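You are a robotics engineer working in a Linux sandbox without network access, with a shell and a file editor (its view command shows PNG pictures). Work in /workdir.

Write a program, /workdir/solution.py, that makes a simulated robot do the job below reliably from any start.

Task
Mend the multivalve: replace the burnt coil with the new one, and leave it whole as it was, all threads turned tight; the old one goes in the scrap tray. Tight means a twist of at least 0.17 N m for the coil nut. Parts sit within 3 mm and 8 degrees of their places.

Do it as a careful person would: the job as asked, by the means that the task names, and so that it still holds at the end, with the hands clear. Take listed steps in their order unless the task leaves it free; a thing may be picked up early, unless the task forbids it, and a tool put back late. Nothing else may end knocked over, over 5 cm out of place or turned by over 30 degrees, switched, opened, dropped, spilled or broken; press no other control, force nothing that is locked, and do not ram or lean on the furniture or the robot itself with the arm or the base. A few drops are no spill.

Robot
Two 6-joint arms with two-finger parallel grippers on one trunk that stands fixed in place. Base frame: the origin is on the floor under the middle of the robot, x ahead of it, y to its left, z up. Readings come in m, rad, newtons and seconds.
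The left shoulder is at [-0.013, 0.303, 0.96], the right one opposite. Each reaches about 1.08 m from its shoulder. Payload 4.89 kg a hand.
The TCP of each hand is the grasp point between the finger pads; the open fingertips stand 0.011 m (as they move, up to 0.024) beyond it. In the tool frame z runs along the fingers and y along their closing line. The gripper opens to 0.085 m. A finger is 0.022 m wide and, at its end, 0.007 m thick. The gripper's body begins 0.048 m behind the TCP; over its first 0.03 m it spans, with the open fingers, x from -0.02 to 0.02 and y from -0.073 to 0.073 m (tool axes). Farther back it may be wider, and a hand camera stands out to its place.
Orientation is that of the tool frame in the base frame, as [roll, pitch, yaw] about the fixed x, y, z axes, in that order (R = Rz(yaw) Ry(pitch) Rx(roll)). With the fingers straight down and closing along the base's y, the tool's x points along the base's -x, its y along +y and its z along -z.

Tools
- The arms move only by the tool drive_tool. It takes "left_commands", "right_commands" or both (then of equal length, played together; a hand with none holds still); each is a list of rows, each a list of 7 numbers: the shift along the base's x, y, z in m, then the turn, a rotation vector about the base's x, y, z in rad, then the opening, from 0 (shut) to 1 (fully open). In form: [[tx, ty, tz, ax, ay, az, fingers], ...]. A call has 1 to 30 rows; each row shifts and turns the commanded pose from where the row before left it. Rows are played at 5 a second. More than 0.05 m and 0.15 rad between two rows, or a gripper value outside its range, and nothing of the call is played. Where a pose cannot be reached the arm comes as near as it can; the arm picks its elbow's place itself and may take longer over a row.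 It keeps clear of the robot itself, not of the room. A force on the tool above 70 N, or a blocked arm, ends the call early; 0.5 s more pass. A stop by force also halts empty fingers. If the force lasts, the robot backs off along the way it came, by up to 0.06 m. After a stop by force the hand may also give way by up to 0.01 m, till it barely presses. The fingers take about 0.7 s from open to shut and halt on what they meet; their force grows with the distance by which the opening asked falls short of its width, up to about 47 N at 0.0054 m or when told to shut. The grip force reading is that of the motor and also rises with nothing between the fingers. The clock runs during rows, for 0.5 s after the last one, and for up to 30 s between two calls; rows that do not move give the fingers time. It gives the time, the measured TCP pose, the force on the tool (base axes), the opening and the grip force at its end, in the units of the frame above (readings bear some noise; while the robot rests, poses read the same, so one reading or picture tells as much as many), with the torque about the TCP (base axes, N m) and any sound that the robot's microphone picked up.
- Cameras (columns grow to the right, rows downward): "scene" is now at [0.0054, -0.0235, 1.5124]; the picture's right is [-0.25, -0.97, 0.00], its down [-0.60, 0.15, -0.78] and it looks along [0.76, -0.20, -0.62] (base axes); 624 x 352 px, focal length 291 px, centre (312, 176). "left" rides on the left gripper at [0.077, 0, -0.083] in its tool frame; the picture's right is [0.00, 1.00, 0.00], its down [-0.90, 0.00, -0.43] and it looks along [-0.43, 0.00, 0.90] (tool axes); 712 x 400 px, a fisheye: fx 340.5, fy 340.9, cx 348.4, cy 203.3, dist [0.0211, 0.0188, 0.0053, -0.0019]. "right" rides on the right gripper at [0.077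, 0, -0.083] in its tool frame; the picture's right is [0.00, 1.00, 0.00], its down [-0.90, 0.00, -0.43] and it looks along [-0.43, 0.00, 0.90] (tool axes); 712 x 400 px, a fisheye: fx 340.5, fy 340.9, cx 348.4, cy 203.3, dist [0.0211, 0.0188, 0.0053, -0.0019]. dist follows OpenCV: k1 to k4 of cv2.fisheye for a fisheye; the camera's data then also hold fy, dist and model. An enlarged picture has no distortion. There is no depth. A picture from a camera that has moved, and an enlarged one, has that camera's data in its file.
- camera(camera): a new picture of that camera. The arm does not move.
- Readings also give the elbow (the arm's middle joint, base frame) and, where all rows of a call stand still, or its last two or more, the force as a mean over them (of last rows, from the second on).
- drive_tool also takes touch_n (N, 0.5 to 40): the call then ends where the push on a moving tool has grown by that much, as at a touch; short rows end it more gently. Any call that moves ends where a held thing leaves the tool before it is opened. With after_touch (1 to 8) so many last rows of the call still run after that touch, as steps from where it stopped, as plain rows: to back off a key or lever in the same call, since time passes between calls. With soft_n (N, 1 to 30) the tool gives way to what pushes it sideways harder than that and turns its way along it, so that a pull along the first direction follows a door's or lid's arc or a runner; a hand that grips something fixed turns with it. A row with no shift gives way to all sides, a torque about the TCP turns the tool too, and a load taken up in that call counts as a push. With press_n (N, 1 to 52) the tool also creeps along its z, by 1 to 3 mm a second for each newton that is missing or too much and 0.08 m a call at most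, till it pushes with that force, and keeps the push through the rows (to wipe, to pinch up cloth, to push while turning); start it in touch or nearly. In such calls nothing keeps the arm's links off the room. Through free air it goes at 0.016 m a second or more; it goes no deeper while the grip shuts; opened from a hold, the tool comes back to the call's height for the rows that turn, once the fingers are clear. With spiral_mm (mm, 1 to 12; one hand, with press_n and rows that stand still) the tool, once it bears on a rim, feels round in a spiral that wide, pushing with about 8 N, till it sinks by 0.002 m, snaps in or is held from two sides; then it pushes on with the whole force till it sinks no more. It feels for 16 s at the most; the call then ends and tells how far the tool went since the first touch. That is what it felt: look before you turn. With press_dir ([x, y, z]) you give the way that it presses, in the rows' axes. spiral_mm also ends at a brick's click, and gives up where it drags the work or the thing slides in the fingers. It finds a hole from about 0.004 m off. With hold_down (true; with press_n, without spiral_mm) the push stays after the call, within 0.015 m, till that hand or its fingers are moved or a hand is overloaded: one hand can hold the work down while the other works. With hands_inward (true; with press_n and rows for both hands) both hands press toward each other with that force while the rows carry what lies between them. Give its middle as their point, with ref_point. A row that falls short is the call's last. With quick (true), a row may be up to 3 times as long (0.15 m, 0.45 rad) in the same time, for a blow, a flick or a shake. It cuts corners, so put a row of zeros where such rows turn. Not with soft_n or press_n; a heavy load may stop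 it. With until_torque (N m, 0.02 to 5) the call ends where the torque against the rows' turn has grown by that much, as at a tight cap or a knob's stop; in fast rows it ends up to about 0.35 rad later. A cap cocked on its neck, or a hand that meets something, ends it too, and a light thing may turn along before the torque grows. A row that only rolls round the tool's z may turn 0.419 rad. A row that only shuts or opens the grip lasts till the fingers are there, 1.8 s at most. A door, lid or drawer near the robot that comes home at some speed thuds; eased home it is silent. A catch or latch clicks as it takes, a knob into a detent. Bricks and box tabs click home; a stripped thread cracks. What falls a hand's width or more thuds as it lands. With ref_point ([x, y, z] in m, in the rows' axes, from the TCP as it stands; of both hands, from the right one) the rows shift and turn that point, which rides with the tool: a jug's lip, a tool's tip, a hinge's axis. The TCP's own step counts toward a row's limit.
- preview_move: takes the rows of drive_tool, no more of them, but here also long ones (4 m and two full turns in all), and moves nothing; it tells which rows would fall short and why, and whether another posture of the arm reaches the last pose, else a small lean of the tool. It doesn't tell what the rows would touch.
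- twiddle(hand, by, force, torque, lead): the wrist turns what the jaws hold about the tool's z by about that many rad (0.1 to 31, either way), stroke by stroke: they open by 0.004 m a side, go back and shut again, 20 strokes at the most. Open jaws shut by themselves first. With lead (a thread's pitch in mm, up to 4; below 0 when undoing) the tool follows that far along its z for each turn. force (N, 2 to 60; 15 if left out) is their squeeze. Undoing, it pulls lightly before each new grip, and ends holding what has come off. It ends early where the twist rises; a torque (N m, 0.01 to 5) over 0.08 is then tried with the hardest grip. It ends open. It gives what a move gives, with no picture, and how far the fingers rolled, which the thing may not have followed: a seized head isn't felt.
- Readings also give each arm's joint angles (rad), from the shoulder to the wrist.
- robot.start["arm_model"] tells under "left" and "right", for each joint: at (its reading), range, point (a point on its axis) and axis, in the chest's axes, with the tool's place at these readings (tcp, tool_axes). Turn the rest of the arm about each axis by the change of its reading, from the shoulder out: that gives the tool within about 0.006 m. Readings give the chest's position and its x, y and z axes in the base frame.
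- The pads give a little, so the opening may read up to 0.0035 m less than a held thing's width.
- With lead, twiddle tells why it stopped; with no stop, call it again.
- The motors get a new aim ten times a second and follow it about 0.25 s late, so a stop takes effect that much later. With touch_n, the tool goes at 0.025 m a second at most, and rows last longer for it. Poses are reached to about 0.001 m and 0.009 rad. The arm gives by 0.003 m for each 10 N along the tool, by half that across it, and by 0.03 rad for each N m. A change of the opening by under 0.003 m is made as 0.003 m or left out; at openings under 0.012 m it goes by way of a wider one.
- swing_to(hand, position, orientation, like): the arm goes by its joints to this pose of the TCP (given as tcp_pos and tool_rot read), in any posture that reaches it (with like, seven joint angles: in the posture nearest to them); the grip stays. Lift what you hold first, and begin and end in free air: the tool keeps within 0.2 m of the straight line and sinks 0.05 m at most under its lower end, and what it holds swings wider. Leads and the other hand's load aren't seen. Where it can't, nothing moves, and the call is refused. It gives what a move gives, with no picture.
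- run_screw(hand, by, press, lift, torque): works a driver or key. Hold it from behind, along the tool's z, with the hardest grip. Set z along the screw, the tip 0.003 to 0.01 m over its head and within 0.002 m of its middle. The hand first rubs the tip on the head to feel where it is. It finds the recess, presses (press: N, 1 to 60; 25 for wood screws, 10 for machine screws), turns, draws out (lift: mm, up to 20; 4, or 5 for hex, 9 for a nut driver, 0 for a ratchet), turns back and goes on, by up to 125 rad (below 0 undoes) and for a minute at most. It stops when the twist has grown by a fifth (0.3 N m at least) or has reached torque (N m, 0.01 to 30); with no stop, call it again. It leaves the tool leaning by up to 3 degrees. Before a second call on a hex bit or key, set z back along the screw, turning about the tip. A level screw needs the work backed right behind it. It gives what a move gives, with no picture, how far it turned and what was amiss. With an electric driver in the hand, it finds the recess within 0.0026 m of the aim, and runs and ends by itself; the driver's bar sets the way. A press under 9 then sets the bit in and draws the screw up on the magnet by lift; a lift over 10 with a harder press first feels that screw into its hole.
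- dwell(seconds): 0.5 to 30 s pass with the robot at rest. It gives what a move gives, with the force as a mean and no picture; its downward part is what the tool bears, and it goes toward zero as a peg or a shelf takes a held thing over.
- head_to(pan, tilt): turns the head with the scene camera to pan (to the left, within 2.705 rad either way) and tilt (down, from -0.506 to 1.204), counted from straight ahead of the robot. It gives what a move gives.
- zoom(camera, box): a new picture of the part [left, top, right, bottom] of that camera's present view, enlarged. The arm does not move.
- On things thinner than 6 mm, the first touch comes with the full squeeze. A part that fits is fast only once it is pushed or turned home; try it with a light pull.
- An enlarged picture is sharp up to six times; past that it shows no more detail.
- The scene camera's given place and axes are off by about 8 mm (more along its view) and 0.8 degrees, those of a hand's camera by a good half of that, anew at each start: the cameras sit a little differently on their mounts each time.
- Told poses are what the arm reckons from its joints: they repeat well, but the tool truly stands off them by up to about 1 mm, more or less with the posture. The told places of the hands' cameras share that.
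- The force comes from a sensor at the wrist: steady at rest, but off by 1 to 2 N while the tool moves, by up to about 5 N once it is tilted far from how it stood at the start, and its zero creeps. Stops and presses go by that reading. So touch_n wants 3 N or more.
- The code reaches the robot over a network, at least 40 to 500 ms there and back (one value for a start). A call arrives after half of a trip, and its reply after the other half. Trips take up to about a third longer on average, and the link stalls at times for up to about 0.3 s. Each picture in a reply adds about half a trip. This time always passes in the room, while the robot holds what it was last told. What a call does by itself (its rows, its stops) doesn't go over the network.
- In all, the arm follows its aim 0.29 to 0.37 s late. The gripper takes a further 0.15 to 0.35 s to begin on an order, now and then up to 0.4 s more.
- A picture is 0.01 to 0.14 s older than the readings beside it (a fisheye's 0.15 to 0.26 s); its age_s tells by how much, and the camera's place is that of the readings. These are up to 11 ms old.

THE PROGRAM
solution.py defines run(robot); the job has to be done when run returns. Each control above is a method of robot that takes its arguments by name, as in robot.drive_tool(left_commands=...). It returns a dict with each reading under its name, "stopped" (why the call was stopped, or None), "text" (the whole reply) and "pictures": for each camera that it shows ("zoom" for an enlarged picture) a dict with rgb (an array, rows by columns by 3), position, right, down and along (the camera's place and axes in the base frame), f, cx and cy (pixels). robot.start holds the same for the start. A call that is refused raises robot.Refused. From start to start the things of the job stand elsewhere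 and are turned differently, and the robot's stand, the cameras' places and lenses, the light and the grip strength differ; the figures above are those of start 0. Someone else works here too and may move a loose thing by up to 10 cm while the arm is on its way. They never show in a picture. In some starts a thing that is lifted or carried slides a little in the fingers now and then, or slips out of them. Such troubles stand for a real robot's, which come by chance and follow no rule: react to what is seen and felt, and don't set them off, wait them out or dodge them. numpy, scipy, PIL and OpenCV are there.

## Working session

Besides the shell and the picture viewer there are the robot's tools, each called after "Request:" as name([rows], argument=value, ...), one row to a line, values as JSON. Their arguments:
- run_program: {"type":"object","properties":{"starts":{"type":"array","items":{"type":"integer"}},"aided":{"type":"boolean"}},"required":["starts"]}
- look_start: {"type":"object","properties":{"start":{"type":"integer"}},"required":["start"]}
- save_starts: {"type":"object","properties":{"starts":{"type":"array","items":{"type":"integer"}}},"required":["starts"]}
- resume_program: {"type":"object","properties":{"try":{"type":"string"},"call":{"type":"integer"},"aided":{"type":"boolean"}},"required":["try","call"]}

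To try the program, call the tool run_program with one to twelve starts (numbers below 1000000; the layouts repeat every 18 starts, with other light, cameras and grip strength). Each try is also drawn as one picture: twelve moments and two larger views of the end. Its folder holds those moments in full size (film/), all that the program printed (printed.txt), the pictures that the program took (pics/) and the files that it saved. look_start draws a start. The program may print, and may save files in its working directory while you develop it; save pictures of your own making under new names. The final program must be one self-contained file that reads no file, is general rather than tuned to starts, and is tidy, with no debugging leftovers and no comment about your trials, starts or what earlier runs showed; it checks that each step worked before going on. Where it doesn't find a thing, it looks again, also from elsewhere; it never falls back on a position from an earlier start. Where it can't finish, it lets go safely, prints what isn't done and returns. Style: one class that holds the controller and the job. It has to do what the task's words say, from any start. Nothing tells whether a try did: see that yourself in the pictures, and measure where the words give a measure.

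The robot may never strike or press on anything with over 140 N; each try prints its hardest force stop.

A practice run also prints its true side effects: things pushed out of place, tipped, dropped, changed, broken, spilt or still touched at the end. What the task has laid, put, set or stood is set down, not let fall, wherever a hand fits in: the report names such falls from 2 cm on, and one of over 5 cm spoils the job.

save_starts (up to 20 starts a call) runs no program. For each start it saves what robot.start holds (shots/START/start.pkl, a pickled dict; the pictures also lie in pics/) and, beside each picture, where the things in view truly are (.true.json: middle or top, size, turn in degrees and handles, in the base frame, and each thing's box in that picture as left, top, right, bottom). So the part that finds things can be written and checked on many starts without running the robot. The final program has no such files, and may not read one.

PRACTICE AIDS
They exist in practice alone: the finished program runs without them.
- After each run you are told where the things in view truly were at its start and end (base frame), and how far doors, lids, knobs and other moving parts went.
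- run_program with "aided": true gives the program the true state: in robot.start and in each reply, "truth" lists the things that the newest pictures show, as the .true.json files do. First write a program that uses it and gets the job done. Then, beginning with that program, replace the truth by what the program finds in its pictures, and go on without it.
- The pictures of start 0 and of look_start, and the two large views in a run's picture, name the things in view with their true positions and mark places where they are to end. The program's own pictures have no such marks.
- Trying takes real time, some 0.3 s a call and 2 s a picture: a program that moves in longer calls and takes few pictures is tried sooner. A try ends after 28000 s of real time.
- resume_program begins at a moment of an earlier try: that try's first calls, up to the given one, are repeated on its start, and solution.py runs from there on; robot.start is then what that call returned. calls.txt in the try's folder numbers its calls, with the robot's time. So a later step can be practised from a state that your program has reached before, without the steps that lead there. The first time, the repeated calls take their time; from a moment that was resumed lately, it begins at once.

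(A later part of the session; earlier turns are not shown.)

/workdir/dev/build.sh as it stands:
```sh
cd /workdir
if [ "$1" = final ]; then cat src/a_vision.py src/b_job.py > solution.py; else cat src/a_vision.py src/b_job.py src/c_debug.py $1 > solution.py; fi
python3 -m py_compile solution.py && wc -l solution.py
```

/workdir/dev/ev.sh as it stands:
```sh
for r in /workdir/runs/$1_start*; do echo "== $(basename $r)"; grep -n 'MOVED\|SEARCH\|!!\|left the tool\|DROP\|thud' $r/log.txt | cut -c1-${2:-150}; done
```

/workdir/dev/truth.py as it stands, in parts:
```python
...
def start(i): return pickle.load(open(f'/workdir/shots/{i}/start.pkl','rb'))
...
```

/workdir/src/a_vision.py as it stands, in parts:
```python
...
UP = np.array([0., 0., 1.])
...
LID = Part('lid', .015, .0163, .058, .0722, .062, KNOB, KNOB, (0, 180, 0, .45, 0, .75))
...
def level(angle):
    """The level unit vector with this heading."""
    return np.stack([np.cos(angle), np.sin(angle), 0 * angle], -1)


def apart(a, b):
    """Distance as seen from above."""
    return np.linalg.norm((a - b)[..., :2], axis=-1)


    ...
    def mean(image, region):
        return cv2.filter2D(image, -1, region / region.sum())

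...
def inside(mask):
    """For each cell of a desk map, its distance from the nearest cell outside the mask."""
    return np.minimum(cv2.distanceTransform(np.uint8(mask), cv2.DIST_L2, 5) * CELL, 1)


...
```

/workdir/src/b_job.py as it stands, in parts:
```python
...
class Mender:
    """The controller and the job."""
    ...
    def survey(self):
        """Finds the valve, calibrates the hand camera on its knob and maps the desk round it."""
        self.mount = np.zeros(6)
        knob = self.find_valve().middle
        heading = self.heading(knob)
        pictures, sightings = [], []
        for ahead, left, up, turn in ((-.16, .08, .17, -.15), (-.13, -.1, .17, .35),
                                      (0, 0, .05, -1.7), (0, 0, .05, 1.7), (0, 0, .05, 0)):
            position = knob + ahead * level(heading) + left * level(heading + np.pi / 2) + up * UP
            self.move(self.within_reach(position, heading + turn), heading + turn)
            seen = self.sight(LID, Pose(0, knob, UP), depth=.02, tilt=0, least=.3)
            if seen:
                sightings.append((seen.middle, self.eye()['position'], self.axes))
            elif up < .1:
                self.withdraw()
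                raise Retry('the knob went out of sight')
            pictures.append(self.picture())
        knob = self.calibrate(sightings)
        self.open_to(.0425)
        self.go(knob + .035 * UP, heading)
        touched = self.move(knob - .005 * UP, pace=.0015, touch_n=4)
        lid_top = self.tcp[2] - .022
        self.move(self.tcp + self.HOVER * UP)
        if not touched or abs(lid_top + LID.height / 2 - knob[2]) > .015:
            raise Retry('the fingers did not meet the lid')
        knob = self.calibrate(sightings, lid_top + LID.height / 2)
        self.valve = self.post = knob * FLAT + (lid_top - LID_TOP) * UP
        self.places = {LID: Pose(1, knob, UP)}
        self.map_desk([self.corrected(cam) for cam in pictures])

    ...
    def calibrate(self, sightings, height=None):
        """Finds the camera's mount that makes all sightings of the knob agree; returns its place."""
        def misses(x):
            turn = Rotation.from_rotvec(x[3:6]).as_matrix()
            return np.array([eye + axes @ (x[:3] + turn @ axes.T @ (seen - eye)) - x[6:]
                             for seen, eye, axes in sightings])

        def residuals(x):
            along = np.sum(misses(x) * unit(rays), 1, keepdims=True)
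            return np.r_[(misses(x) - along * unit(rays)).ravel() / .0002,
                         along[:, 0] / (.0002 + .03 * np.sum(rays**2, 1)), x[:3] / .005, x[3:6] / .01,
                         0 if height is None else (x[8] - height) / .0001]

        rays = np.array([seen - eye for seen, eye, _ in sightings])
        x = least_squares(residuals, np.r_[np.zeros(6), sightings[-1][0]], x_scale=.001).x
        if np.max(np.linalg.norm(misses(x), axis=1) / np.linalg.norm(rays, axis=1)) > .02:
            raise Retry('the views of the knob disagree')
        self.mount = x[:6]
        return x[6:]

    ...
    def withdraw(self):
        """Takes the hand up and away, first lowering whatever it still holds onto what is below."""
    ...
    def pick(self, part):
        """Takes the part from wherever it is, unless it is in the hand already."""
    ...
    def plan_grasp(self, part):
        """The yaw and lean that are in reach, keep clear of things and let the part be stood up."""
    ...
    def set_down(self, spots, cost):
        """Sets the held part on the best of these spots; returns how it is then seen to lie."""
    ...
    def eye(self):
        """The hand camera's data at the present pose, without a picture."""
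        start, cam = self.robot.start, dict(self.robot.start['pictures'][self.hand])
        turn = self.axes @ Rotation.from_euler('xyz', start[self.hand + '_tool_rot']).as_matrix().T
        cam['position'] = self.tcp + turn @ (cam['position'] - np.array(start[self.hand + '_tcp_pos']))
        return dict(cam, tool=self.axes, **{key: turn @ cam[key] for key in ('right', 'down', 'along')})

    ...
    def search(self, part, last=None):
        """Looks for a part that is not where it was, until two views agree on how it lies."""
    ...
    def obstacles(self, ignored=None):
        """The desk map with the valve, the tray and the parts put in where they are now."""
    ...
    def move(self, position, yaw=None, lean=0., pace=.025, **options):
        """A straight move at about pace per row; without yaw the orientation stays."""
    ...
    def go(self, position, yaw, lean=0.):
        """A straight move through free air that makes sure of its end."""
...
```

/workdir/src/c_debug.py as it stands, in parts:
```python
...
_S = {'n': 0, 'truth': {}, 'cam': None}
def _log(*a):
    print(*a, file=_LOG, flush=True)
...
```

Request:
run_program(starts=[41,47,48,49,50,51,52,53], aided=true)

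```text
start 41: the program ran to its end; ended at 710 s after 374 calls; force stops 0; side effects: none; picture: runs/025_start41/film.png
truly, at the start (base frame, m): coil middle [0.85, 0.163, 0.784], turned 40.0 degrees; sealing collar middle [0.753, 0.386, 0.872], turned -48.0 degrees; coil nut middle [0.753, 0.386, 0.884], turned 99.0 degrees; housing lid middle [0.765, 0.373, 0.871], turned -48.0 degrees; burnt coil middle [0.753, 0.386, 0.852], turned -48.0 degrees; scrap top [0.705, 0.575, 0.773], turned -45.0 degrees; next turn key middle [0.465, 0.617, 0.796], slid to -0.0 (shut 0.0, open 0.003); back turn key middle [0.434, 0.652, 0.796], slid to -0.0 (shut 0.0, open 0.003); turn call box middle [0.453, 0.631, 0.781], turned -48.0 degrees; duster middle [0.588, 0.45, 0.781], its own corners [[0.586, 0.517, 0.772], [0.576, 0.512, 0.778], [0.557, 0.515, 0.779], [0.582, 0.517, 0.79]], 29% lying open; coin middle [0.329, 0.757, 0.774], turned -138.0 degrees; coin middle [0.3, 0.763, 0.774], turned -138.0 degrees; coin middle [0.344, 0.782, 0.774], turned -138.0 degrees; bulb kit box middle [0.587, 0.765, 0.814], turned -135.0 degrees; coin dish middle [0.319, 0.78, 0.778], turned -138.0 degrees
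truly, at the end (base frame, m): coil middle [0.753, 0.386, 0.852], turned -47.0 degrees; sealing collar middle [0.753, 0.385, 0.872], turned -50.0 degrees; coil nut middle [0.753, 0.386, 0.882], turned 70.0 degrees; housing lid middle [0.765, 0.373, 0.871], turned -48.0 degrees; burnt coil middle [0.704, 0.573, 0.788], turned -31.0 degrees; scrap top [0.705, 0.575, 0.773], turned -45.0 degrees; scrap tray middle [0.705, 0.575, 0.782], turned -45.0 degrees; bulb kit box middle [0.587, 0.765, 0.814], turned -135.0 degrees; duster middle [0.588, 0.45, 0.781], its own corners [[0.586, 0.517, 0.772], [0.576, 0.512, 0.778], [0.557, 0.515, 0.779], [0.582, 0.517, 0.79]], 29% lying open; multivalve middle [0.765, 0.373, 0.826], turned -48.0 degrees; till cash key middle [0.699, 0.844, 0.822], slid to -0.0 (shut 0.0, open 0.003); leaflet middle [1.005, 0.682, 0.902], turned -47.0 degrees; next turn key middle [0.465, 0.617, 0.796], slid to -0.0 (shut 0.0, open 0.003); till total key middle [0.735, 0.876, 0.822], slid to -0.0 (shut 0.0, open 0.003); turn call box middle [0.453, 0.631, 0.781], turned -48.0 degrees; back turn key middle [0.434, 0.652, 0.796], slid to -0.0 (shut 0.0, open 0.003)
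truly, parts that move: next turn key slides from 0 (shut) to 3 (open) mm: -0 at the start, -0 to -0 on the way, -0 at the end; back turn key slides from 0 (shut) to 3 (open) mm: -0 at the start, -0 to -0 on the way, -0 at the end; till cash key slides from 0 (shut) to 3 (open) mm: -0 at the start, -0 to -0 on the way, -0 at the end; till total key slides from 0 (shut) to 3 (open) mm: -0 at the start, -0 to -0 on the way, -0 at the end; till void key slides from 0 (shut) to 3 (open) mm: -0 at the start, -0 to -0 on the way, -0 at the end; till no sale key slides from 0 (shut) to 3 (open) mm: -0 at the start, -0 to -0 on the way, -0 at the end
The multivalve is mended.

start 47: the program ran to its end; ended at 740 s after 389 calls; force stops 0; side effects: none; picture: runs/025_start47/film.png
truly, at the start (base frame, m): coil middle [0.886, 0.262, 0.766], turned -129.0 degrees; sealing collar middle [0.702, 0.38, 0.854], turned -48.0 degrees; coil nut middle [0.702, 0.38, 0.864], turned -48.0 degrees; housing lid middle [0.713, 0.367, 0.854], turned -48.0 degrees; burnt coil middle [0.702, 0.38, 0.834], turned -48.0 degrees; scrap top [0.654, 0.569, 0.755], turned -45.0 degrees; next turn key middle [0.415, 0.613, 0.778], slid to -0.0 (shut 0.0, open 0.003); back turn key middle [0.384, 0.647, 0.778], slid to -0.0 (shut 0.0, open 0.003); bulb kit box middle [0.538, 0.76, 0.786], turned -43.0 degrees; turn call box middle [0.403, 0.626, 0.763], turned -48.0 degrees; scrap tray middle [0.654, 0.569, 0.764], turned -45.0 degrees; duster middle [0.538, 0.445, 0.763], its own corners [[0.535, 0.511, 0.754], [0.525, 0.507, 0.76], [0.507, 0.51, 0.761], [0.532, 0.512, 0.772]], 29% lying open; oil filter box middle [0.444, 0.85, 0.801], turned -54.0 degrees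; till cash key middle [0.65, 0.838, 0.804], slid to -0.0 (shut 0.0, open 0.003); multivalve middle [0.713, 0.367, 0.808], turned -48.0 degrees; till total key middle [0.686, 0.87, 0.804], slid to -0.0 (shut 0.0, open 0.003)
truly, at the end (base frame, m): coil middle [0.702, 0.38, 0.834], turned -47.0 degrees; sealing collar middle [0.702, 0.38, 0.854], turned -56.0 degrees; coil nut middle [0.702, 0.38, 0.864], turned 153.0 degrees; housing lid middle [0.713, 0.367, 0.854], turned -49.0 degrees; burnt coil middle [0.653, 0.567, 0.77], turned -30.0 degrees; scrap top [0.654, 0.569, 0.755], turned -45.0 degrees; scrap tray middle [0.654, 0.569, 0.764], turned -45.0 degrees; duster middle [0.538, 0.445, 0.763], its own corners [[0.535, 0.511, 0.754], [0.525, 0.507, 0.76], [0.507, 0.51, 0.761], [0.532, 0.512, 0.772]], 29% lying open; bulb kit box middle [0.538, 0.76, 0.786], turned -43.0 degrees; multivalve middle [0.713, 0.367, 0.808], turned -48.0 degrees; till cash key middle [0.65, 0.838, 0.804], slid to -0.0 (shut 0.0, open 0.003); next turn key middle [0.415, 0.613, 0.778], slid to -0.0 (shut 0.0, open 0.003); till total key middle [0.686, 0.87, 0.804], slid to -0.0 (shut 0.0, open 0.003); turn call box middle [0.403, 0.626, 0.763], turned -48.0 degrees; back turn key middle [0.384, 0.647, 0.778], slid to -0.0 (shut 0.0, open 0.003); till void key middle [0.722, 0.902, 0.804], slid to -0.0 (shut 0.0, open 0.003)
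truly, parts that move: next turn key slides from 0 (shut) to 3 (open) mm: -0 at the start, -0 to -0 on the way, -0 at the end; back turn key slides from 0 (shut) to 3 (open) mm: -0 at the start, -0 to -0 on the way, -0 at the end; till cash key slides from 0 (shut) to 3 (open) mm: -0 at the start, -0 to -0 on the way, -0 at the end; till total key slides from 0 (shut) to 3 (open) mm: -0 at the start, -0 to -0 on the way, -0 at the end; till void key slides from 0 (shut) to 3 (open) mm: -0 at the start, -0 to -0 on the way, -0 at the end; till no sale key slides from 0 (shut) to 3 (open) mm: -0 at the start, -0 to -0 on the way, -0 at the end
The multivalve is mended.

start 48: the program ran to its end; ended at 742 s after 397 calls; force stops 0; side effects: none; picture: runs/025_start48/film.png
truly, at the start (base frame, m): coil middle [0.796, 0.08, 0.768], turned 166.0 degrees; housing lid middle [0.87, 0.219, 0.856], turned -49.0 degrees; burnt coil middle [0.858, 0.232, 0.836], turned -49.0 degrees; scrap top [0.813, 0.421, 0.757], turned -46.0 degrees; next turn key middle [0.574, 0.468, 0.78], slid to -0.0 (shut 0.0, open 0.003); back turn key middle [0.544, 0.503, 0.78], slid to -0.0 (shut 0.0, open 0.003); turn call box middle [0.562, 0.482, 0.765], turned -49.0 degrees; bulb kit box middle [0.699, 0.614, 0.788], turned -44.0 degrees; oil filter box middle [0.606, 0.705, 0.803], turned -55.0 degrees; coin middle [0.441, 0.61, 0.759], turned -139.0 degrees; coin middle [0.456, 0.635, 0.759], turned -139.0 degrees; coin dish middle [0.431, 0.633, 0.763], turned -139.0 degrees; coin middle [0.412, 0.616, 0.759], turned -139.0 degrees; duster middle [0.695, 0.299, 0.765], its own corners [[0.693, 0.365, 0.756], [0.683, 0.361, 0.762], [0.665, 0.364,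 0.763], [0.69, 0.365, 0.774]], 29% lying open; scrap tray middle [0.813, 0.421, 0.766], turned -46.0 degrees; till cash key middle [0.812, 0.691, 0.806], slid to -0.0 (shut 0.0, open 0.003)
truly, at the end (base frame, m): coil middle [0.859, 0.232, 0.836], turned -48.0 degrees; sealing collar middle [0.859, 0.232, 0.856], turned -49.0 degrees; coil nut middle [0.858, 0.232, 0.866], turned 141.0 degrees; housing lid middle [0.87, 0.219, 0.856], turned -50.0 degrees; burnt coil middle [0.816, 0.423, 0.772], turned -143.0 degrees; scrap top [0.813, 0.421, 0.757], turned -46.0 degrees; scrap tray middle [0.813, 0.421, 0.766], turned -46.0 degrees; multivalve middle [0.87, 0.219, 0.81], turned -49.0 degrees; duster middle [0.695, 0.299, 0.765], its own corners [[0.693, 0.365, 0.756], [0.683, 0.361, 0.762], [0.665, 0.364, 0.763], [0.69, 0.365, 0.774]], 29% lying open; bulb kit box middle [0.699, 0.614, 0.788], turned -44.0 degrees; till cash key middle [0.812, 0.691, 0.806], slid to -0.0 (shut 0.0, open 0.003); next turn key middle [0.574, 0.468, 0.78], slid to -0.0 (shut 0.0, open 0.003); till total key middle [0.849, 0.722, 0.806], slid to -0.0 (shut 0.0, open 0.003); turn call box middle [0.562, 0.482, 0.765], turned -49.0 degrees; back turn key middle [0.544, 0.503, 0.78], slid to -0.0 (shut 0.0, open 0.003); till void key middle [0.885, 0.754, 0.806], slid to -0.0 (shut 0.0, open 0.003)
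truly, parts that move: next turn key slides from 0 (shut) to 3 (open) mm: -0 at the start, -0 to -0 on the way, -0 at the end; back turn key slides from 0 (shut) to 3 (open) mm: -0 at the start, -0 to -0 on the way, -0 at the end; till cash key slides from 0 (shut) to 3 (open) mm: -0 at the start, -0 to -0 on the way, -0 at the end; till total key slides from 0 (shut) to 3 (open) mm: -0 at the start, -0 to -0 on the way, -0 at the end; till void key slides from 0 (shut) to 3 (open) mm: -0 at the start, -0 to -0 on the way, -0 at the end
The multivalve is mended.

start 49: the program ran to its end; ended at 1202 s after 579 calls; force stops 0; side effects: none; picture: runs/025_start49/film.png
truly, at the start (base frame, m): coil middle [0.927, -0.363, 0.767], turned -161.0 degrees; housing lid middle [0.801, -0.316, 0.854], turned -87.0 degrees; burnt coil middle [0.8, -0.299, 0.835], turned -87.0 degrees; scrap top [0.88, -0.121, 0.756], turned -84.0 degrees
truly, at the end (base frame, m): coil middle [0.8, -0.299, 0.835], turned -86.0 degrees; sealing collar middle [0.8, -0.299, 0.855], turned -78.0 degrees; coil nut middle [0.8, -0.299, 0.865], turned 140.0 degrees; housing lid middle [0.801, -0.316, 0.854], turned -84.0 degrees; burnt coil middle [0.877, -0.126, 0.771], turned -169.0 degrees; scrap top [0.879, -0.118, 0.756], turned -83.0 degrees; scrap tray middle [0.879, -0.118, 0.765], turned -83.0 degrees; duster middle [0.711, -0.146, 0.764], its own corners [[0.75, -0.092, 0.755], [0.74, -0.09, 0.761], [0.727, -0.076, 0.761], [0.748, -0.09, 0.773]], 29% lying open; multivalve middle [0.801, -0.316, 0.809], turned -87.0 degrees; bulb kit box middle [0.907, 0.101, 0.797], turned -174.0 degrees; next turn key middle [0.719, 0.062, 0.779], slid to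 -0.0 (shut 0.0, open 0.003); turn call box middle [0.718, 0.08, 0.764], turned -87.0 degrees; back turn key middle [0.716, 0.108, 0.779], slid to -0.0 (shut 0.0, open 0.003); till cash key middle [1.043, 0.093, 0.805], slid to -0.0 (shut 0.0, open 0.003); till total key middle [1.091, 0.095, 0.805], slid to -0.0 (shut 0.0, open 0.003); leaflet middle [1.186, -0.284, 0.885], turned -79.0 degrees
truly, parts that move: next turn key slides from 0 (shut) to 3 (open) mm: -0 at the start, -0 to -0 on the way, -0 at the end; back turn key slides from 0 (shut) to 3 (open) mm: -0 at the start, -0 to -0 on the way, -0 at the end; till cash key slides from 0 (shut) to 3 (open) mm: -0 at the start, -0 to -0 on the way, -0 at the end; till total key slides from 0 (shut) to 3 (open) mm: -0 at the start, -0 to -0 on the way, -0 at the end; till void key slides from 0 (shut) to 3 (open) mm: -0 at the start, -0 to -0 on the way, -0 at the end; till no sale key slides from 0 (shut) to 3 (open) mm: -0 at the start, -0 to -0 on the way, -0 at the end
Trying again to take the nut off: the nut slipped out of the fingers
Trying again to put the burnt coil in the scrap tray: the burnt coil slipped out of the fingers
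Trying again to start the nut on its thread: it has tilted in the fingers
Trying again to start the nut on its thread: the nut slipped out of the fingers
Trying again to press the lid on: the lid slipped out of the fingers
The multivalve is mended.

start 50: the program ran to its end; ended at 717 s after 393 calls; force stops 0; side effects: none; picture: runs/025_start50/film.png
truly, at the start (base frame, m): coil middle [0.913, 0.142, 0.784], turned -142.0 degrees; sealing collar middle [0.865, 0.309, 0.871], turned -40.0 degrees; coil nut middle [0.865, 0.309, 0.882], turned -40.0 degrees; housing lid middle [0.878, 0.298, 0.871], turned -40.0 degrees; burnt coil middle [0.865, 0.309, 0.852], turned -40.0 degrees; scrap top [0.789, 0.488, 0.773], turned -37.0 degrees; back turn key middle [0.51, 0.525, 0.796], slid to -0.0 (shut 0.0, open 0.003); next turn key middle [0.546, 0.496, 0.796], slid to -0.0 (shut 0.0, open 0.003); turn call box middle [0.532, 0.507, 0.781], turned -40.0 degrees; bulb kit box middle [0.646, 0.66, 0.814], turned 54.0 degrees; coin middle [0.391, 0.614, 0.774], turned -130.0 degrees; oil filter box middle [0.539, 0.735, 0.819], turned -46.0 degrees; coin middle [0.402, 0.641, 0.774], turned -130.0 degrees; coin middle [0.362, 0.616, 0.774], turned -130.0 degrees; coin dish middle [0.378, 0.635, 0.778], turned -130.0 degrees; duster middle [0.692, 0.348, 0.781], its own corners [[0.68, 0.413, 0.772], [0.671, 0.408, 0.777], [0.652, 0.408, 0.778], [0.677, 0.413, 0.79]], 29% lying open
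truly, at the end (base frame, m): coil middle [0.865, 0.309, 0.852], turned -41.0 degrees; sealing collar middle [0.865, 0.309, 0.871], turned -38.0 degrees; coil nut middle [0.865, 0.309, 0.882], turned 133.0 degrees; housing lid middle [0.878, 0.298, 0.871], turned -39.0 degrees; burnt coil middle [0.79, 0.492, 0.788], turned -25.0 degrees; scrap top [0.789, 0.488, 0.773], turned -37.0 degrees; scrap tray middle [0.789, 0.488, 0.781], turned -37.0 degrees; bulb kit box middle [0.646, 0.66, 0.814], turned 54.0 degrees; duster middle [0.692, 0.348, 0.781], its own corners [[0.68, 0.413, 0.772], [0.671, 0.408, 0.777], [0.652, 0.408, 0.778], [0.677, 0.413, 0.79]], 29% lying open; multivalve middle [0.878, 0.298, 0.826], turned -40.0 degrees; till cash key middle [0.745, 0.754, 0.822], slid to -0.0 (shut 0.0, open 0.003); next turn key middle [0.546, 0.496, 0.796], slid to -0.0 (shut 0.0, open 0.003); till total key middle [0.775, 0.791, 0.822], slid to -0.0 (shut 0.0, open 0.003); turn call box middle [0.532, 0.507, 0.781], turned -40.0 degrees; leaflet middle [1.106, 0.645, 0.902], turned -28.0 degrees; back turn key middle [0.51, 0.525, 0.796], slid to -0.0 (shut 0.0, open 0.003)
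truly, parts that move: back turn key slides from 0 (shut) to 3 (open) mm: -0 at the start, -0 to -0 on the way, -0 at the end; next turn key slides from 0 (shut) to 3 (open) mm: -0 at the start, -0 to -0 on the way, -0 at the end; till cash key slides from 0 (shut) to 3 (open) mm: -0 at the start, -0 to -0 on the way, -0 at the end; till total key slides from 0 (shut) to 3 (open) mm: -0 at the start, -0 to -0 on the way, -0 at the end; till void key slides from 0 (shut) to 3 (open) mm: -0 at the start, -0 to -0 on the way, -0 at the end
The multivalve is mended.

start 51: the program ran to its end; ended at 808 s after 428 calls; force stops 0; side effects: none; picture: runs/025_start51/film.png
truly, at the start (base frame, m): coil middle [0.969, 0.049, 0.779], turned 120.0 degrees; sealing collar middle [0.816, 0.236, 0.867], turned -50.0 degrees; coil nut middle [0.816, 0.236, 0.877], turned -50.0 degrees; housing lid middle [0.827, 0.223, 0.866], turned -50.0 degrees; burnt coil middle [0.816, 0.236, 0.847], turned -50.0 degrees; scrap top [0.775, 0.426, 0.768], turned -47.0 degrees; next turn key middle [0.537, 0.479, 0.791], slid to -0.0 (shut 0.0, open 0.003); back turn key middle [0.507, 0.514, 0.791], slid to -0.0 (shut 0.0, open 0.003); turn call box middle [0.525, 0.492, 0.776], turned -50.0 degrees; duster middle [0.654, 0.307, 0.776], its own corners [[0.654, 0.373, 0.767], [0.643, 0.369, 0.773], [0.625, 0.372, 0.774], [0.65, 0.373, 0.785]], 29% lying open; scrap tray middle [0.775, 0.426, 0.777], turned -47.0 degrees; bulb kit box middle [0.665, 0.621, 0.799], turned -45.0 degrees; coin middle [0.407, 0.623, 0.769], turned -140.0 degrees; multivalve middle [0.827, 0.223, 0.821], turned -50.0 degrees; coin middle [0.423, 0.648, 0.769], turned -140.0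 degrees; coin middle [0.379, 0.631, 0.769], turned -140.0 degrees
truly, at the end (base frame, m): coil middle [0.816, 0.236, 0.847], turned -51.0 degrees; sealing collar middle [0.816, 0.236, 0.867], turned -52.0 degrees; coil nut middle [0.816, 0.236, 0.877], turned 139.0 degrees; housing lid middle [0.827, 0.223, 0.866], turned -51.0 degrees; burnt coil middle [0.779, 0.428, 0.783], turned -35.0 degrees; scrap top [0.775, 0.426, 0.768], turned -47.0 degrees; scrap tray middle [0.775, 0.426, 0.777], turned -47.0 degrees; duster middle [0.654, 0.307, 0.776], its own corners [[0.654, 0.373, 0.767], [0.643, 0.369, 0.773], [0.625, 0.372, 0.774], [0.65, 0.373, 0.785]], 29% lying open; multivalve middle [0.827, 0.223, 0.821], turned -50.0 degrees; bulb kit box middle [0.665, 0.621, 0.799], turned -45.0 degrees; till cash key middle [0.78, 0.696, 0.817], slid to -0.0 (shut 0.0, open 0.003); next turn key middle [0.537, 0.479, 0.791], slid to -0.0 (shut 0.0, open 0.003); till total key middle [0.817, 0.726, 0.817], slid to -0.0 (shut 0.0, open 0.003); leaflet middle [1.113, 0.434, 0.897], turned -49.0 degrees; turn call box middle [0.525, 0.492, 0.776], turned -50.0 degrees; back turn key middle [0.507, 0.514, 0.791], slid to -0.0 (shut 0.0, open 0.003)
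truly, parts that move: next turn key slides from 0 (shut) to 3 (open) mm: -0 at the start, -0 to -0 on the way, -0 at the end; back turn key slides from 0 (shut) to 3 (open) mm: -0 at the start, -0 to -0 on the way, -0 at the end; till cash key slides from 0 (shut) to 3 (open) mm: -0 at the start, -0 to -0 on the way, -0 at the end; till total key slides from 0 (shut) to 3 (open) mm: -0 at the start, -0 to -0 on the way, -0 at the end; till void key slides from 0 (shut) to 3 (open) mm: -0 at the start, -0 to -0 on the way, -0 at the end
The multivalve is mended.

start 52: the program ran to its end; ended at 994 s after 504 calls; force stops 0; side effects: none; picture: runs/025_start52/film.png
truly, at the start (base frame, m): coil middle [0.921, 0.105, 0.782], turned 49.0 degrees; sealing collar middle [0.83, 0.306, 0.87], turned -40.0 degrees; housing lid middle [0.843, 0.295, 0.87], turned -40.0 degrees; burnt coil middle [0.83, 0.306, 0.85], turned -40.0 degrees; scrap top [0.755, 0.486, 0.771], turned -37.0 degrees; back turn key middle [0.477, 0.524, 0.794], slid to -0.0 (shut 0.0, open 0.003); next turn key middle [0.512, 0.494, 0.794], slid to -0.0 (shut 0.0, open 0.003); turn call box middle [0.498, 0.506, 0.779], turned -40.0 degrees; oil filter box middle [0.506, 0.734, 0.817], turned -46.0 degrees; bulb kit box middle [0.612, 0.658, 0.802], turned -35.0 degrees; coin middle [0.358, 0.613, 0.773], turned -130.0 degrees; coin middle [0.369, 0.64, 0.773], turned -130.0 degrees; coin dish middle [0.345, 0.634, 0.777], turned -130.0 degrees; coin middle [0.329, 0.615, 0.773], turned -130.0 degrees; duster middle [0.658, 0.347, 0.779], its own corners [[0.646, 0.412, 0.77], [0.637, 0.406, 0.776], [0.618, 0.406, 0.777], [0.643, 0.412, 0.788]], 29% lying open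; till cash key middle [0.712, 0.752, 0.82], slid to -0.0 (shut 0.0, open 0.003)
truly, at the end (base frame, m): coil middle [0.831, 0.307, 0.85], turned -42.0 degrees; sealing collar middle [0.83, 0.307, 0.87], turned -40.0 degrees; coil nut middle [0.83, 0.306, 0.88], turned 20.0 degrees; housing lid middle [0.843, 0.295, 0.87], turned -39.0 degrees; burnt coil middle [0.757, 0.49, 0.786], turned -24.0 degrees; scrap top [0.755, 0.486, 0.771], turned -37.0 degrees; scrap tray middle [0.755, 0.486, 0.78], turned -37.0 degrees; duster middle [0.658, 0.347, 0.779], its own corners [[0.646, 0.412, 0.77], [0.637, 0.406, 0.776], [0.618, 0.406, 0.777], [0.643, 0.412, 0.788]], 29% lying open; multivalve middle [0.843, 0.295, 0.824], turned -40.0 degrees; bulb kit box middle [0.612, 0.658, 0.802], turned -35.0 degrees; till cash key middle [0.712, 0.752, 0.82], slid to -0.0 (shut 0.0, open 0.003); next turn key middle [0.512, 0.494, 0.794], slid to -0.0 (shut 0.0, open 0.003); till total key middle [0.743, 0.789, 0.82], slid to -0.0 (shut 0.0, open 0.003); turn call box middle [0.498, 0.506, 0.779], turned -40.0 degrees; leaflet middle [1.101, 0.549, 0.9], turned -43.0 degrees; back turn key middle [0.477, 0.524, 0.794], slid to -0.0 (shut 0.0, open 0.003)
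truly, parts that move: back turn key slides from 0 (shut) to 3 (open) mm: -0 at the start, -0 to -0 on the way, -0 at the end; next turn key slides from 0 (shut) to 3 (open) mm: -0 at the start, -0 to -0 on the way, -0 at the end; till cash key slides from 0 (shut) to 3 (open) mm: -0 at the start, -0 to -0 on the way, -0 at the end; till total key slides from 0 (shut) to 3 (open) mm: -0 at the start, -0 to -0 on the way, -0 at the end; till void key slides from 0 (shut) to 3 (open) mm: -0 at the start, -0 to -0 on the way, -0 at the end
Trying again to find the valve, the tray and the new coil: the fingers did not meet the lid
Trying again to find the valve, the tray and the new coil: the fingers did not meet the lid
Trying again to find the valve, the tray and the new coil: the fingers did not meet the lid
Trying again to find the valve, the tray and the new coil: the fingers did not meet the lid
Trying again to find the valve, the tray and the new coil: the fingers did not meet the lid
The multivalve is mended.

start 53: the program ran to its end; ended at 905 s after 432 calls; force stops 0; side effects: none; picture: runs/025_start53/film.png
truly, at the start (base frame, m): coil middle [0.656, 0.215, 0.783], turned 178.0 degrees; sealing collar middle [0.708, 0.347, 0.87], turned -52.0 degrees; coil nut middle [0.708, 0.347, 0.881], turned -52.0 degrees; housing lid middle [0.719, 0.334, 0.87], turned -52.0 degrees; burnt coil middle [0.708, 0.347, 0.851], turned -52.0 degrees; scrap top [0.671, 0.539, 0.772], turned -49.0 degrees; next turn key middle [0.435, 0.596, 0.795], slid to -0.0 (shut 0.0, open 0.003); back turn key middle [0.406, 0.632, 0.795], slid to -0.0 (shut 0.0, open 0.003); turn call box middle [0.423, 0.61, 0.78], turned -52.0 degrees; bulb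 kit box middle [0.566, 0.736, 0.813], turned -138.0 degrees
truly, at the end (base frame, m): coil middle [0.708, 0.348, 0.851], turned -53.0 degrees; sealing collar middle [0.708, 0.348, 0.87], turned -48.0 degrees; coil nut middle [0.708, 0.347, 0.881], turned 148.0 degrees; housing lid middle [0.719, 0.334, 0.87], turned -52.0 degrees; burnt coil middle [0.67, 0.538, 0.787], turned -34.0 degrees; scrap top [0.671, 0.539, 0.772], turned -49.0 degrees; scrap tray middle [0.671, 0.539, 0.78], turned -49.0 degrees; bulb kit box middle [0.566, 0.736, 0.813], turned -138.0 degrees; duster middle [0.548, 0.422, 0.779], its own corners [[0.549, 0.488, 0.771], [0.539, 0.484, 0.776], [0.521, 0.488, 0.777], [0.546, 0.489, 0.789]], 29% lying open; multivalve middle [0.719, 0.334, 0.825], turned -52.0 degrees; till cash key middle [0.682, 0.808, 0.821], slid to -0.0 (shut 0.0, open 0.003); next turn key middle [0.435, 0.596, 0.795], slid to -0.0 (shut 0.0, open 0.003); till total key middle [0.72, 0.838, 0.821], slid to -0.0 (shut 0.0, open 0.003); leaflet middle [1.014, 0.526, 0.9], turned -58.0 degrees; turn call box middle [0.423, 0.61, 0.78], turned -52.0 degrees; back turn key middle [0.406, 0.632, 0.795], slid to -0.0 (shut 0.0, open 0.003)
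truly, parts that move: next turn key slides from 0 (shut) to 3 (open) mm: -0 at the start, -0 to -0 on the way, -0 at the end; back turn key slides from 0 (shut) to 3 (open) mm: -0 at the start, -0 to -0 on the way, -0 at the end; till cash key slides from 0 (shut) to 3 (open) mm: -0 at the start, -0 to -0 on the way, -0 at the end; till total key slides from 0 (shut) to 3 (open) mm: -0 at the start, -0 to -0 on the way, -0 at the end; till void key slides from 0 (shut) to 3 (open) mm: -0 at the start, -0 to -0 on the way, -0 at the end
Trying again to start the nut on its thread: the nut slipped out of the fingers
The multivalve is mended.
```

```bash
cd /workdir && sed -n 1,62p runs/025_start52/log.txt | cut -c1-170; grep -n "touch_n': 4" runs/025_start52/log.txt | head -7 | cut -c1-170;  grep -n "mount" runs/025_start52/log.txt
```

```text
SURVEY  t=0
      4.6 n18 [-92.6 -385.0 62.1] at [380.4 -420.6 1199.9] [0.000 0.000] F [-0.3 -0.6 0.4] Mz -0.01 w 85.3 g 0 
      8.6 n16 [245.0 -237.6 -7.0] at [729.7 306.0 1080.2] [0.028 0.000] F [-0.3 0.6 0.2] Mz 0.00 w 85.3 g 0 
    wide#1
    see#2 lid 0.50 [851.9 295.5 886.2] d [-8.1 -4.5 -8.0] ax [0.000 0.000 1.000] ERR [8.9 0.5 -15.8] tilt 0 yaw -40.0 0.3s
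      12.1 n7 [-38.8 67.5 -24.0] at [691.6 374.2 1055.6] [-0.135 -0.002] F [0.1 -0.3 0.1] Mz 0.02 w 85.3 g 0 
    see#3 lid 0.51 [851.0 294.4 886.2] d [-0.9 -1.1 0.0] ax [0.000 0.000 1.000] ERR [8.0 -0.6 -15.8] tilt 0 yaw -40.0 0.2s
    wide#4
      16.7 n14 [31.5 -180.3 0.6] at [723.0 193.7 1056.5] [0.367 -0.002] F [-0.1 1.1 0.3] Mz 0.00 w 85.3 g 0 
    see#5 lid 0.49 [851.1 298.1 885.8] d [-0.7 2.6 -0.4] ax [0.000 0.000 1.000] ERR [8.1 3.1 -16.2] tilt 0 yaw -40.0 0.2s
    wide#6
      25.8 n32 [128.9 101.8 -120.3] at [851.3 295.6 936.6] [-1.690 0.002] F [-0.3 0.1 0.3] Mz 0.01 w 85.3 g 0 
    see#7 lid 0.44 [841.7 286.7 884.6] d [-10.2 -8.8 -1.6] ax [0.000 0.000 1.000] ERR [-1.3 -8.3 -17.4] tilt 0 yaw -40.0 0.3s
    wide#8
      36.4 n39 [0.6 -0.1 -0.4] at [851.3 295.7 936.6] [1.709 0.003] F [-0.5 0.3 0.1] Mz 0.01 w 85.3 g 0 
    see#9 lid 0.50 [842.7 304.8 884.8] d [-9.2 9.3 -1.4] ax [0.000 0.000 1.000] ERR [-0.3 9.8 -17.2] tilt 0 yaw -40.0 0.3s
    wide#10
      42.3 n20 [0.6 -0.2 -0.4] at [851.4 295.8 936.2] [0.013 0.002] F [-0.1 0.3 0.3] Mz 0.00 w 85.3 g 0 
    see#11 lid 0.46 [852.8 295.4 884.8] d [0.9 -0.1 -1.4] ax [0.000 0.000 1.000] ERR [9.8 0.4 -17.2] tilt 0 yaw -40.0 0.4s
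    wide#12
CALIBRATE  t=42
  mount [9.1 0.6 -0.4 -0.1 -0.5 0.4] knob [843.4 295.8 885.4]
      45.2 n2 [0.0 0.0 0.0] at [851.4 295.8 936.2] [0.013 0.002] F [-0.1 0.4 0.3] Mz 0.01 w 42.8 g 0 
      46.5 n2 [-8.0 -0.0 -15.8] at [843.1 296.0 920.6] [0.013 0.002] F [-0.5 0.2 0.3] Mz 0.01 w 42.8 g 0 
      STOP stopped in row 8 (left hand): the force on the too 
      48.8 n27 [0.3 -0.2 -40.2] at [843.7 296.1 914.5] [0.013 0.002] F [-0.1 0.5 1.1] Mz 0.02 w 42.8 g 1 {'touch_n': 4}
      50.2 n3 [0.0 0.0 40.0] at [843.4 295.9 954.3] [0.013 0.004] F [-0.4 0.3 -0.2] Mz -0.01 w 42.8 g 0 
  !! survey Retry('the fingers did not meet the lid')
SURVEY  t=50
      52.2 n2 [-0.4 0.3 -0.1] at [380.5 -420.5 1199.9] [0.000 -0.000] F [-0.1 -0.8 0.2] Mz 0.00 w 42.8 g 0 
      54.1 n2 [0.0 0.0 0.0] at [843.4 295.9 954.2] [0.013 0.002] F [-0.3 0.4 -0.1] Mz 0.00 w 85.3 g 0 
      56.8 n8 [-113.3 10.4 125.8] at [729.9 305.8 1080.4] [0.030 -0.004] F [0.1 0.3 -0.3] Mz 0.01 w 85.3 g 0 
      58.0 n2 [0.2 0.5 -0.4] at [729.9 305.8 1080.3] [0.030 -0.004] F [0.0 0.5 -0.1] Mz 0.00 w 85.3 g 0 
    wide#13
    see#14 lid 0.50 [852.1 295.7 885.8] d [-7.9 -4.3 -8.4] ax [0.000 0.000 1.000] ERR [9.1 0.7 -16.2] tilt 0 yaw -40.0 0.3s
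      61.3 n7 [-38.8 67.9 -24.5] at [691.7 374.3 1055.7] [-0.137 0.003] F [0.2 0.0 -0.3] Mz 0.01 w 85.3 g 0 
    see#15 lid 0.51 [851.3 294.7 886.6] d [-0.8 -1.0 0.7] ax [0.000 0.000 1.000] ERR [8.3 -0.3 -15.4] tilt 0 yaw -40.0 0.2s
    wide#16
      65.9 n14 [31.7 -180.2 0.1] at [723.2 193.9 1055.5] [0.362 0.003] F [-0.2 0.7 -0.1] Mz 0.01 w 85.3 g 0 
    see#17 lid 0.50 [851.2 298.0 886.6] d [-0.9 2.3 0.8] ax [0.000 0.000 1.000] ERR [8.2 3.0 -15.4] tilt 0 yaw -40.0 0.2s
    wide#18
      74.9 n32 [128.9 101.8 -119.7] at [852.3 295.9 935.4] [-1.687 -0.000] F [-0.6 0.1 0.6] Mz 0.00 w 85.3 g 0 
    see#19 lid 0.43 [841.7 286.8 884.8] d [-10.4 -8.9 -1.0] ax [0.000 0.000 1.000] ERR [-1.3 -8.2 -17.2] tilt 0 yaw -40.0 0.3s
    wide#20
      85.3 n39 [-0.2 -0.2 0.4] at [851.8 295.8 936.2] [1.716 0.000] F [-0.1 0.6 0.0] Mz 0.01 w 85.3 g 0 
    see#21 lid 0.49 [842.7 304.6 885.0] d [-9.4 8.9 -0.9] ax [0.000 0.000 1.000] ERR [-0.3 9.6 -17.0] tilt 0 yaw -40.0 0.3s
    wide#22
      91.2 n20 [0.3 -0.1 -0.4] at [851.7 295.9 936.3] [0.011 -0.003] F [0.0 0.4 0.4] Mz 0.00 w 85.3 g 0 
    see#23 lid 0.47 [852.6 295.3 884.8] d [0.5 -0.4 -1.0] ax [0.000 0.000 1.000] ERR [9.6 0.3 -17.2] tilt 0 yaw -40.0 0.3s
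    wide#24
CALIBRATE  t=91
  mount [8.8 0.9 -0.2 1.7 2.1 0.6] knob [843.4 295.7 885.0]
      94.0 n2 [0.0 0.0 0.0] at [851.7 295.9 936.3] [0.011 -0.003] F [-0.3 0.4 0.2] Mz -0.01 w 42.5 g 0 
      95.3 n2 [-8.3 -0.2 -16.3] at [843.3 295.6 919.1] [0.011 -0.003] F [0.1 0.6 -0.2] Mz 0.02 w 42.0 g 0 
      96.5 n2 [0.1 0.1 0.9] at [843.3 295.6 920.3] [0.020 0.000] F [-0.3 0.8 0.4] Mz 0.01 w 42.5 g 0 
      STOP stopped in row 7 (left hand): the force on the too 
      98.7 n27 [0.1 0.1 -40.3] at [843.5 295.4 914.5] [0.020 -0.000] F [0.2 0.2 0.9] Mz 0.01 w 42.5 g 0 {'touch_n': 4}
      100.2 n3 [0.0 0.0 40.0] at [843.5 295.5 954.4] [0.020 0.000] F [0.1 0.2 -0.3] Mz 0.01 w 42.5 g 0 
  !! survey Retry('the fingers did not meet the lid')
SURVEY  t=100
      101.6 n2 [-0.4 0.3 -0.1] at [380.5 -420.5 1199.9] [0.000 -0.000] F [0.0 -0.3 0.2] Mz 0.00 w 42.8 g 0 
      103.5 n2 [0.0 0.0 0.0] at [843.5 295.5 954.5] [0.020 0.000] F [0.1 0.2 -0.8] Mz 0.01 w 85.3 g 0 
26:      48.8 n27 [0.3 -0.2 -40.2] at [843.7 296.1 914.5] [0.013 0.002] F [-0.1 0.5 1.1] Mz 0.02 w 42.8 g 1 {'touch_n': 4}
57:      98.7 n27 [0.1 0.1 -40.3] at [843.5 295.4 914.5] [0.020 -0.000] F [0.2 0.2 0.9] Mz 0.01 w 42.5 g 0 {'touch_n': 4}
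86:      145.8 n27 [0.3 0.2 -39.8] at [843.0 295.6 914.6] [0.011 -0.005] F [0.4 0.0 1.2] Mz 0.03 w 42.5 g 0 {'touch_n': 4}
116:      194.1 n27 [0.1 -0.3 -39.7] at [843.5 295.9 914.4] [0.007 -0.004] F [0.1 0.8 1.4] Mz 0.03 w 42.8 g 0 {'touch_n': 4}
145:      241.2 n27 [-0.1 0.3 -39.7] at [843.8 295.5 914.3] [0.012 0.004] F [0.0 0.4 1.7] Mz 0.02 w 43.2 g 0 {'touch_n': 4}
176:      291.1 n27 [-0.2 0.7 -40.1] at [844.1 295.2 914.5] [0.011 0.002] F [-0.4 0.3 1.9] Mz 0.02 w 42.5 g 0 {'touch_n': 4}
203:      333.5 n10 [-0.1 0.0 -13.7] at [903.2 445.8 858.3] [0.187 0.018] F [-0.8 0.6 0.2] Mz 0.01 w 30.0 g 37 {'touch_n': 4}
22:  mount [9.1 0.6 -0.4 -0.1 -0.5 0.4] knob [843.4 295.8 885.4]
52:  mount [8.8 0.9 -0.2 1.7 2.1 0.6] knob [843.4 295.7 885.0]
82:  mount [8.8 0.8 -0.1 -0.3 1.4 2.4] knob [843.5 295.7 885.0]
111:  mount [8.7 0.6 -0.0 1.9 1.7 -0.9] knob [843.5 295.8 884.7]
141:  mount [8.6 0.9 -0.1 -0.5 1.2 2.5] knob [843.5 295.8 885.0]
171:  mount [9.1 0.8 -1.4 0.4 1.3 1.8] knob [843.3 295.8 885.9]
179:  mount [9.0 0.8 -15.9 -0.1 1.2 1.9] knob [843.4 295.8 900.6]
```

```bash
cd /workdir && sh dev/ev.sh 025 130
```

```text
== 025_start41
== 025_start47
== 025_start48
== 025_start49
123:      STOP stopped in row 16 (right hand): the held thing left the tool; the commanded pose is now the measured one 
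125:SEARCH nut t=201
147:  !! park Retry('the nut slipped out of the fingers')
262:      STOP stopped in row 9 (right hand): the held thing left the tool; the commanded pose is now the measured one ['heard: th
264:SEARCH burnt coil t=456
292:  !! scrap Retry('the burnt coil slipped out of the fingers')
340:  MOVED coil [0.927, -0.363, 0.767] -> [0.894, -0.423, 0.767] tilt 0
342:SEARCH new coil t=598
510:  !! fit Retry('it has tilted in the fingers')
516:      STOP stopped in row 15 (right hand): the held thing left the tool; the commanded pose is now the measured one 
518:SEARCH nut t=864
528:  !! park Retry('the nut slipped out of the fingers')
529:  !! fit Retry('the nut slipped out of the fingers')
655:      STOP stopped in row 7 (right hand): the held thing left the tool; the commanded pose is now the measured one 
657:SEARCH lid t=1119
669:  !! fit Retry('the lid slipped out of the fingers')
== 025_start50
== 025_start51
254:  MOVED coil [0.969, 0.049, 0.779] -> [0.927, -0.026, 0.779] tilt 0
256:SEARCH new coil t=379
== 025_start52
28:  !! survey Retry('the fingers did not meet the lid')
59:  !! survey Retry('the fingers did not meet the lid')
88:  !! survey Retry('the fingers did not meet the lid')
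118:  !! survey Retry('the fingers did not meet the lid')
147:  !! survey Retry('the fingers did not meet the lid')
== 025_start53
352:      STOP stopped in row 6 (left hand): the held thing left the tool; the commanded pose is now the measured one ['heard: thu
354:SEARCH nut t=580
364:  !! fit Retry('the nut slipped out of the fingers')
371:  MOVED coil nut [0.798, 0.454, 0.774] -> [0.834, 0.376, 0.774] tilt 0
373:SEARCH nut t=608
```

```bash
cd /workdir && python3 - <<'E'
import glob,re,numpy as np
M={}
for f in sorted(glob.glob('runs/0[12][0-9]_*/log.txt')):
    l=[x for x in open(f) if x.startswith('  mount')]
    if len(l)>=2:
        v=np.array(re.search(r'\[(.*?)\]',l[-1]).group(1).split(),float)
        if len(v)==6: M[int(re.search(r'start(\d+)',f).group(1))]=v
A=np.array([[0,1,0],[-.9,0,-.43],[-.43,0,.9]])
X=np.array([np.r_[A@v[:3],A@v[3:]] for v in M.values()])
np.set_printoptions(precision=1,suppress=True,linewidth=150)
print(len(X),'std',X.std(0),'mean',X.mean(0),'max',abs(X).max(0)); print(np.sort(X[:,2])); print(np.sort(X[:,1])); print(np.sort(X[:,0]))
E
```

```text
54 std [2.7 2.8 6.2 5.5 5.3 5.2] mean [ 0.8 -0.3 -0.5 -0.4  0.9  0.9] max [ 6.6  6.9 18.2 12.8 13.8 11.9]
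[-18.2 -11.8 -11.1  -9.1  -7.1  -6.9  -6.7  -6.2  -6.1  -5.7  -5.6  -4.8  -4.5  -4.5  -4.1  -3.8  -3.7  -3.5  -3.4  -2.9  -2.5  -2.2  -2.1  -2.
  -1.7  -1.4  -1.2  -0.8  -0.6  -0.4  -0.    0.2   0.5   0.5   0.6   0.7   0.7   2.2   3.6   3.7   3.8   3.9   4.4   4.5   4.6   6.9   7.4   8.9
   9.1   9.2   9.3  10.8  11.2  11.6]
[-6.1 -5.6 -4.4 -4.4 -4.3 -3.9 -3.8 -3.6 -3.2 -3.1 -2.9 -2.8 -2.7 -2.1 -2.1 -2.1 -1.9 -1.9 -1.8 -1.6 -1.4 -1.3 -1.2 -0.8 -0.7 -0.3 -0.3 -0.1  0.1
  0.2  0.5  0.6  0.7  0.9  1.1  1.2  1.2  1.3  1.3  1.4  1.4  1.4  1.5  1.6  2.4  2.7  2.8  3.1  3.4  3.5  4.2  4.4  5.7  6.9]
[-4.3 -3.8 -3.5 -3.5 -3.4 -3.1 -2.8 -2.5 -2.3 -1.7 -1.7 -1.5 -1.5 -1.4 -1.2 -1.1 -0.7 -0.6 -0.6 -0.2  0.3  0.4  0.5  0.7  0.7  0.8  0.8  0.9  1.
  1.1  1.3  1.5  1.5  1.5  1.6  1.7  1.9  2.1  2.6  2.7  2.8  3.1  3.1  3.1  3.2  3.2  3.4  3.8  4.   4.9  5.3  5.4  5.7  6.6]
```

```bash
cd /workdir && python3 - <<'E'
p='src/b_job.py'; s=open(p).read()
def rep(a,b):
    global s
    assert s.count(a)==1,(a,s.count(a)); s=s.replace(a,b)
rep("""        self.go(knob + .035 * UP, heading)
        touched = self.move(knob - .005 * UP, pace=.0015, touch_n=4)""","""        self.go(knob + .05 * UP, heading)
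        touched = self.move(knob - .02 * UP, pace=.0015, touch_n=4)""")
rep("abs(lid_top + LID.height / 2 - knob[2]) > .015","abs(lid_top + LID.height / 2 - knob[2]) > .03")
rep("""                         along[:, 0] / (.0002 + .03 * np.sum(rays**2, 1)), x[:3] / .005, x[3:6] / .01,
""","""                         along[:, 0] / (.0002 + .03 * np.sum(rays**2, 1)),
                         lens @ x[:3] / (.003, .003, .007), x[3:6] / .007,
""")
rep("""        rays = np.array([seen - eye for seen, eye, _ in sightings])
""","""        rays = np.array([seen - eye for seen, eye, _ in sightings])
        lens = np.array([self.eye()[key] for key in ('right', 'down', 'along')]) @ self.axes
""")
open(p,'w').write(s)
E
cat dev/x_drop.py; cat > dev/x_move.py <<'E'


# ======== development: the robot itself shifts a part toward the printer, then forgets it ========
_fit0 = Mender.fit
_moved = set()
def _fit1(self, part):
    if part not in _moved and part != LID:
        _moved.add(part)
        rng = np.random.default_rng(int(self.valve[0] * 1e6) + len(_moved))
        P = _S['all']['desk printer']; y = np.radians(P['yaw']); A = np.stack([level(y), level(y + np.pi / 2)], 1)
        dist = lambda p: np.linalg.norm(np.maximum(np.abs((p - P['centre']) @ A) - np.array(P['size'][:2]) / 2, 0), axis=-1)
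        old = self.places[part]
        ok = (apart(self.grid, old.middle) < .12) & (apart(self.grid, old.middle) > .045) & (dist(self.grid) > rng.uniform(.04, .06))
        ok &= (inside((self.obstacles(part) == 0) & ~self.off_desk) > .035)
        spot = self.grid[ok][np.argmin(dist(self.grid[ok]) + rng.uniform(0, .005, ok.sum()))]
        _log('DROP-MOVE', part.name, 'from d=%.3f to d=%.3f' % (dist(old.middle), dist(spot)))
        if dist(spot) < .085:
            try:
                self.places[part] = old._replace(middle=spot + part.hang * UP)
                yaw, lean = self.plan_grasp(part)
                self.places[part] = old
                self.plan_grasp = lambda p: (yaw, lean)
                try: self.pick(part)
                finally: del self.plan_grasp
                self.set_down(spot[None], np.zeros(1))
                self.withdraw()
                self.places[part] = old
                _log('DROP-MOVE done')
            except Retry as e:
                _log('DROP-MOVE failed', e)
    return _fit0(self, part)
Mender.fit = _fit1
E
sh dev/build.sh dev/x_move.py
```

```text
class _Spy3(_Spy2):
    P, MAX = .25, 3
    ONLY = ('new coil', 'burnt coil')
    def drive_tool(s, **k):
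        m = _S.get('m'); key = m.hand + '_commands'; rows = np.array(k[key])
        rng = _S.setdefault('rng', np.random.default_rng(int(s._r.start['pictures']['scene']['rgb'][::9, ::9].sum())))
        shift = rows[:, :3].sum(0)
        if m.held and (not s.ONLY or m.held.name in s.ONLY) and np.linalg.norm(shift) > .03 and 'press_n' not in k and _S.get('drops', 0) < s.MAX and rng.random() < s.P * (2 if apart(shift, 0) > .03 else .4):
            _S['drops'] = _S.get('drops', 0) + 1
            n = rng.integers(0, max(len(rows) - 3, 1)); rows = rows[:n + 4]; rows[n:, 6] = (m.width + .008) / .085
            r = s._r.drive_tool(**dict(k, **{key: rows.tolist()})); heard = [l for l in r['text'].split('\n') if l.startswith('heard')]
            s._r.dwell(seconds=.5)
            r = s._r.drive_tool(**{key: [[0] * 7] * 2})
            _log('  DROP', m.held.name, 'at', _f(np.array(r[m.hand + '_tcp_pos']) - m.valve), heard)
            return dict(r, stopped='left the tool')
        return _Spy2.drive_tool(s, **k)
def run(robot):
    Mender(_Spy3(robot)).run()
1327 solution.py
```

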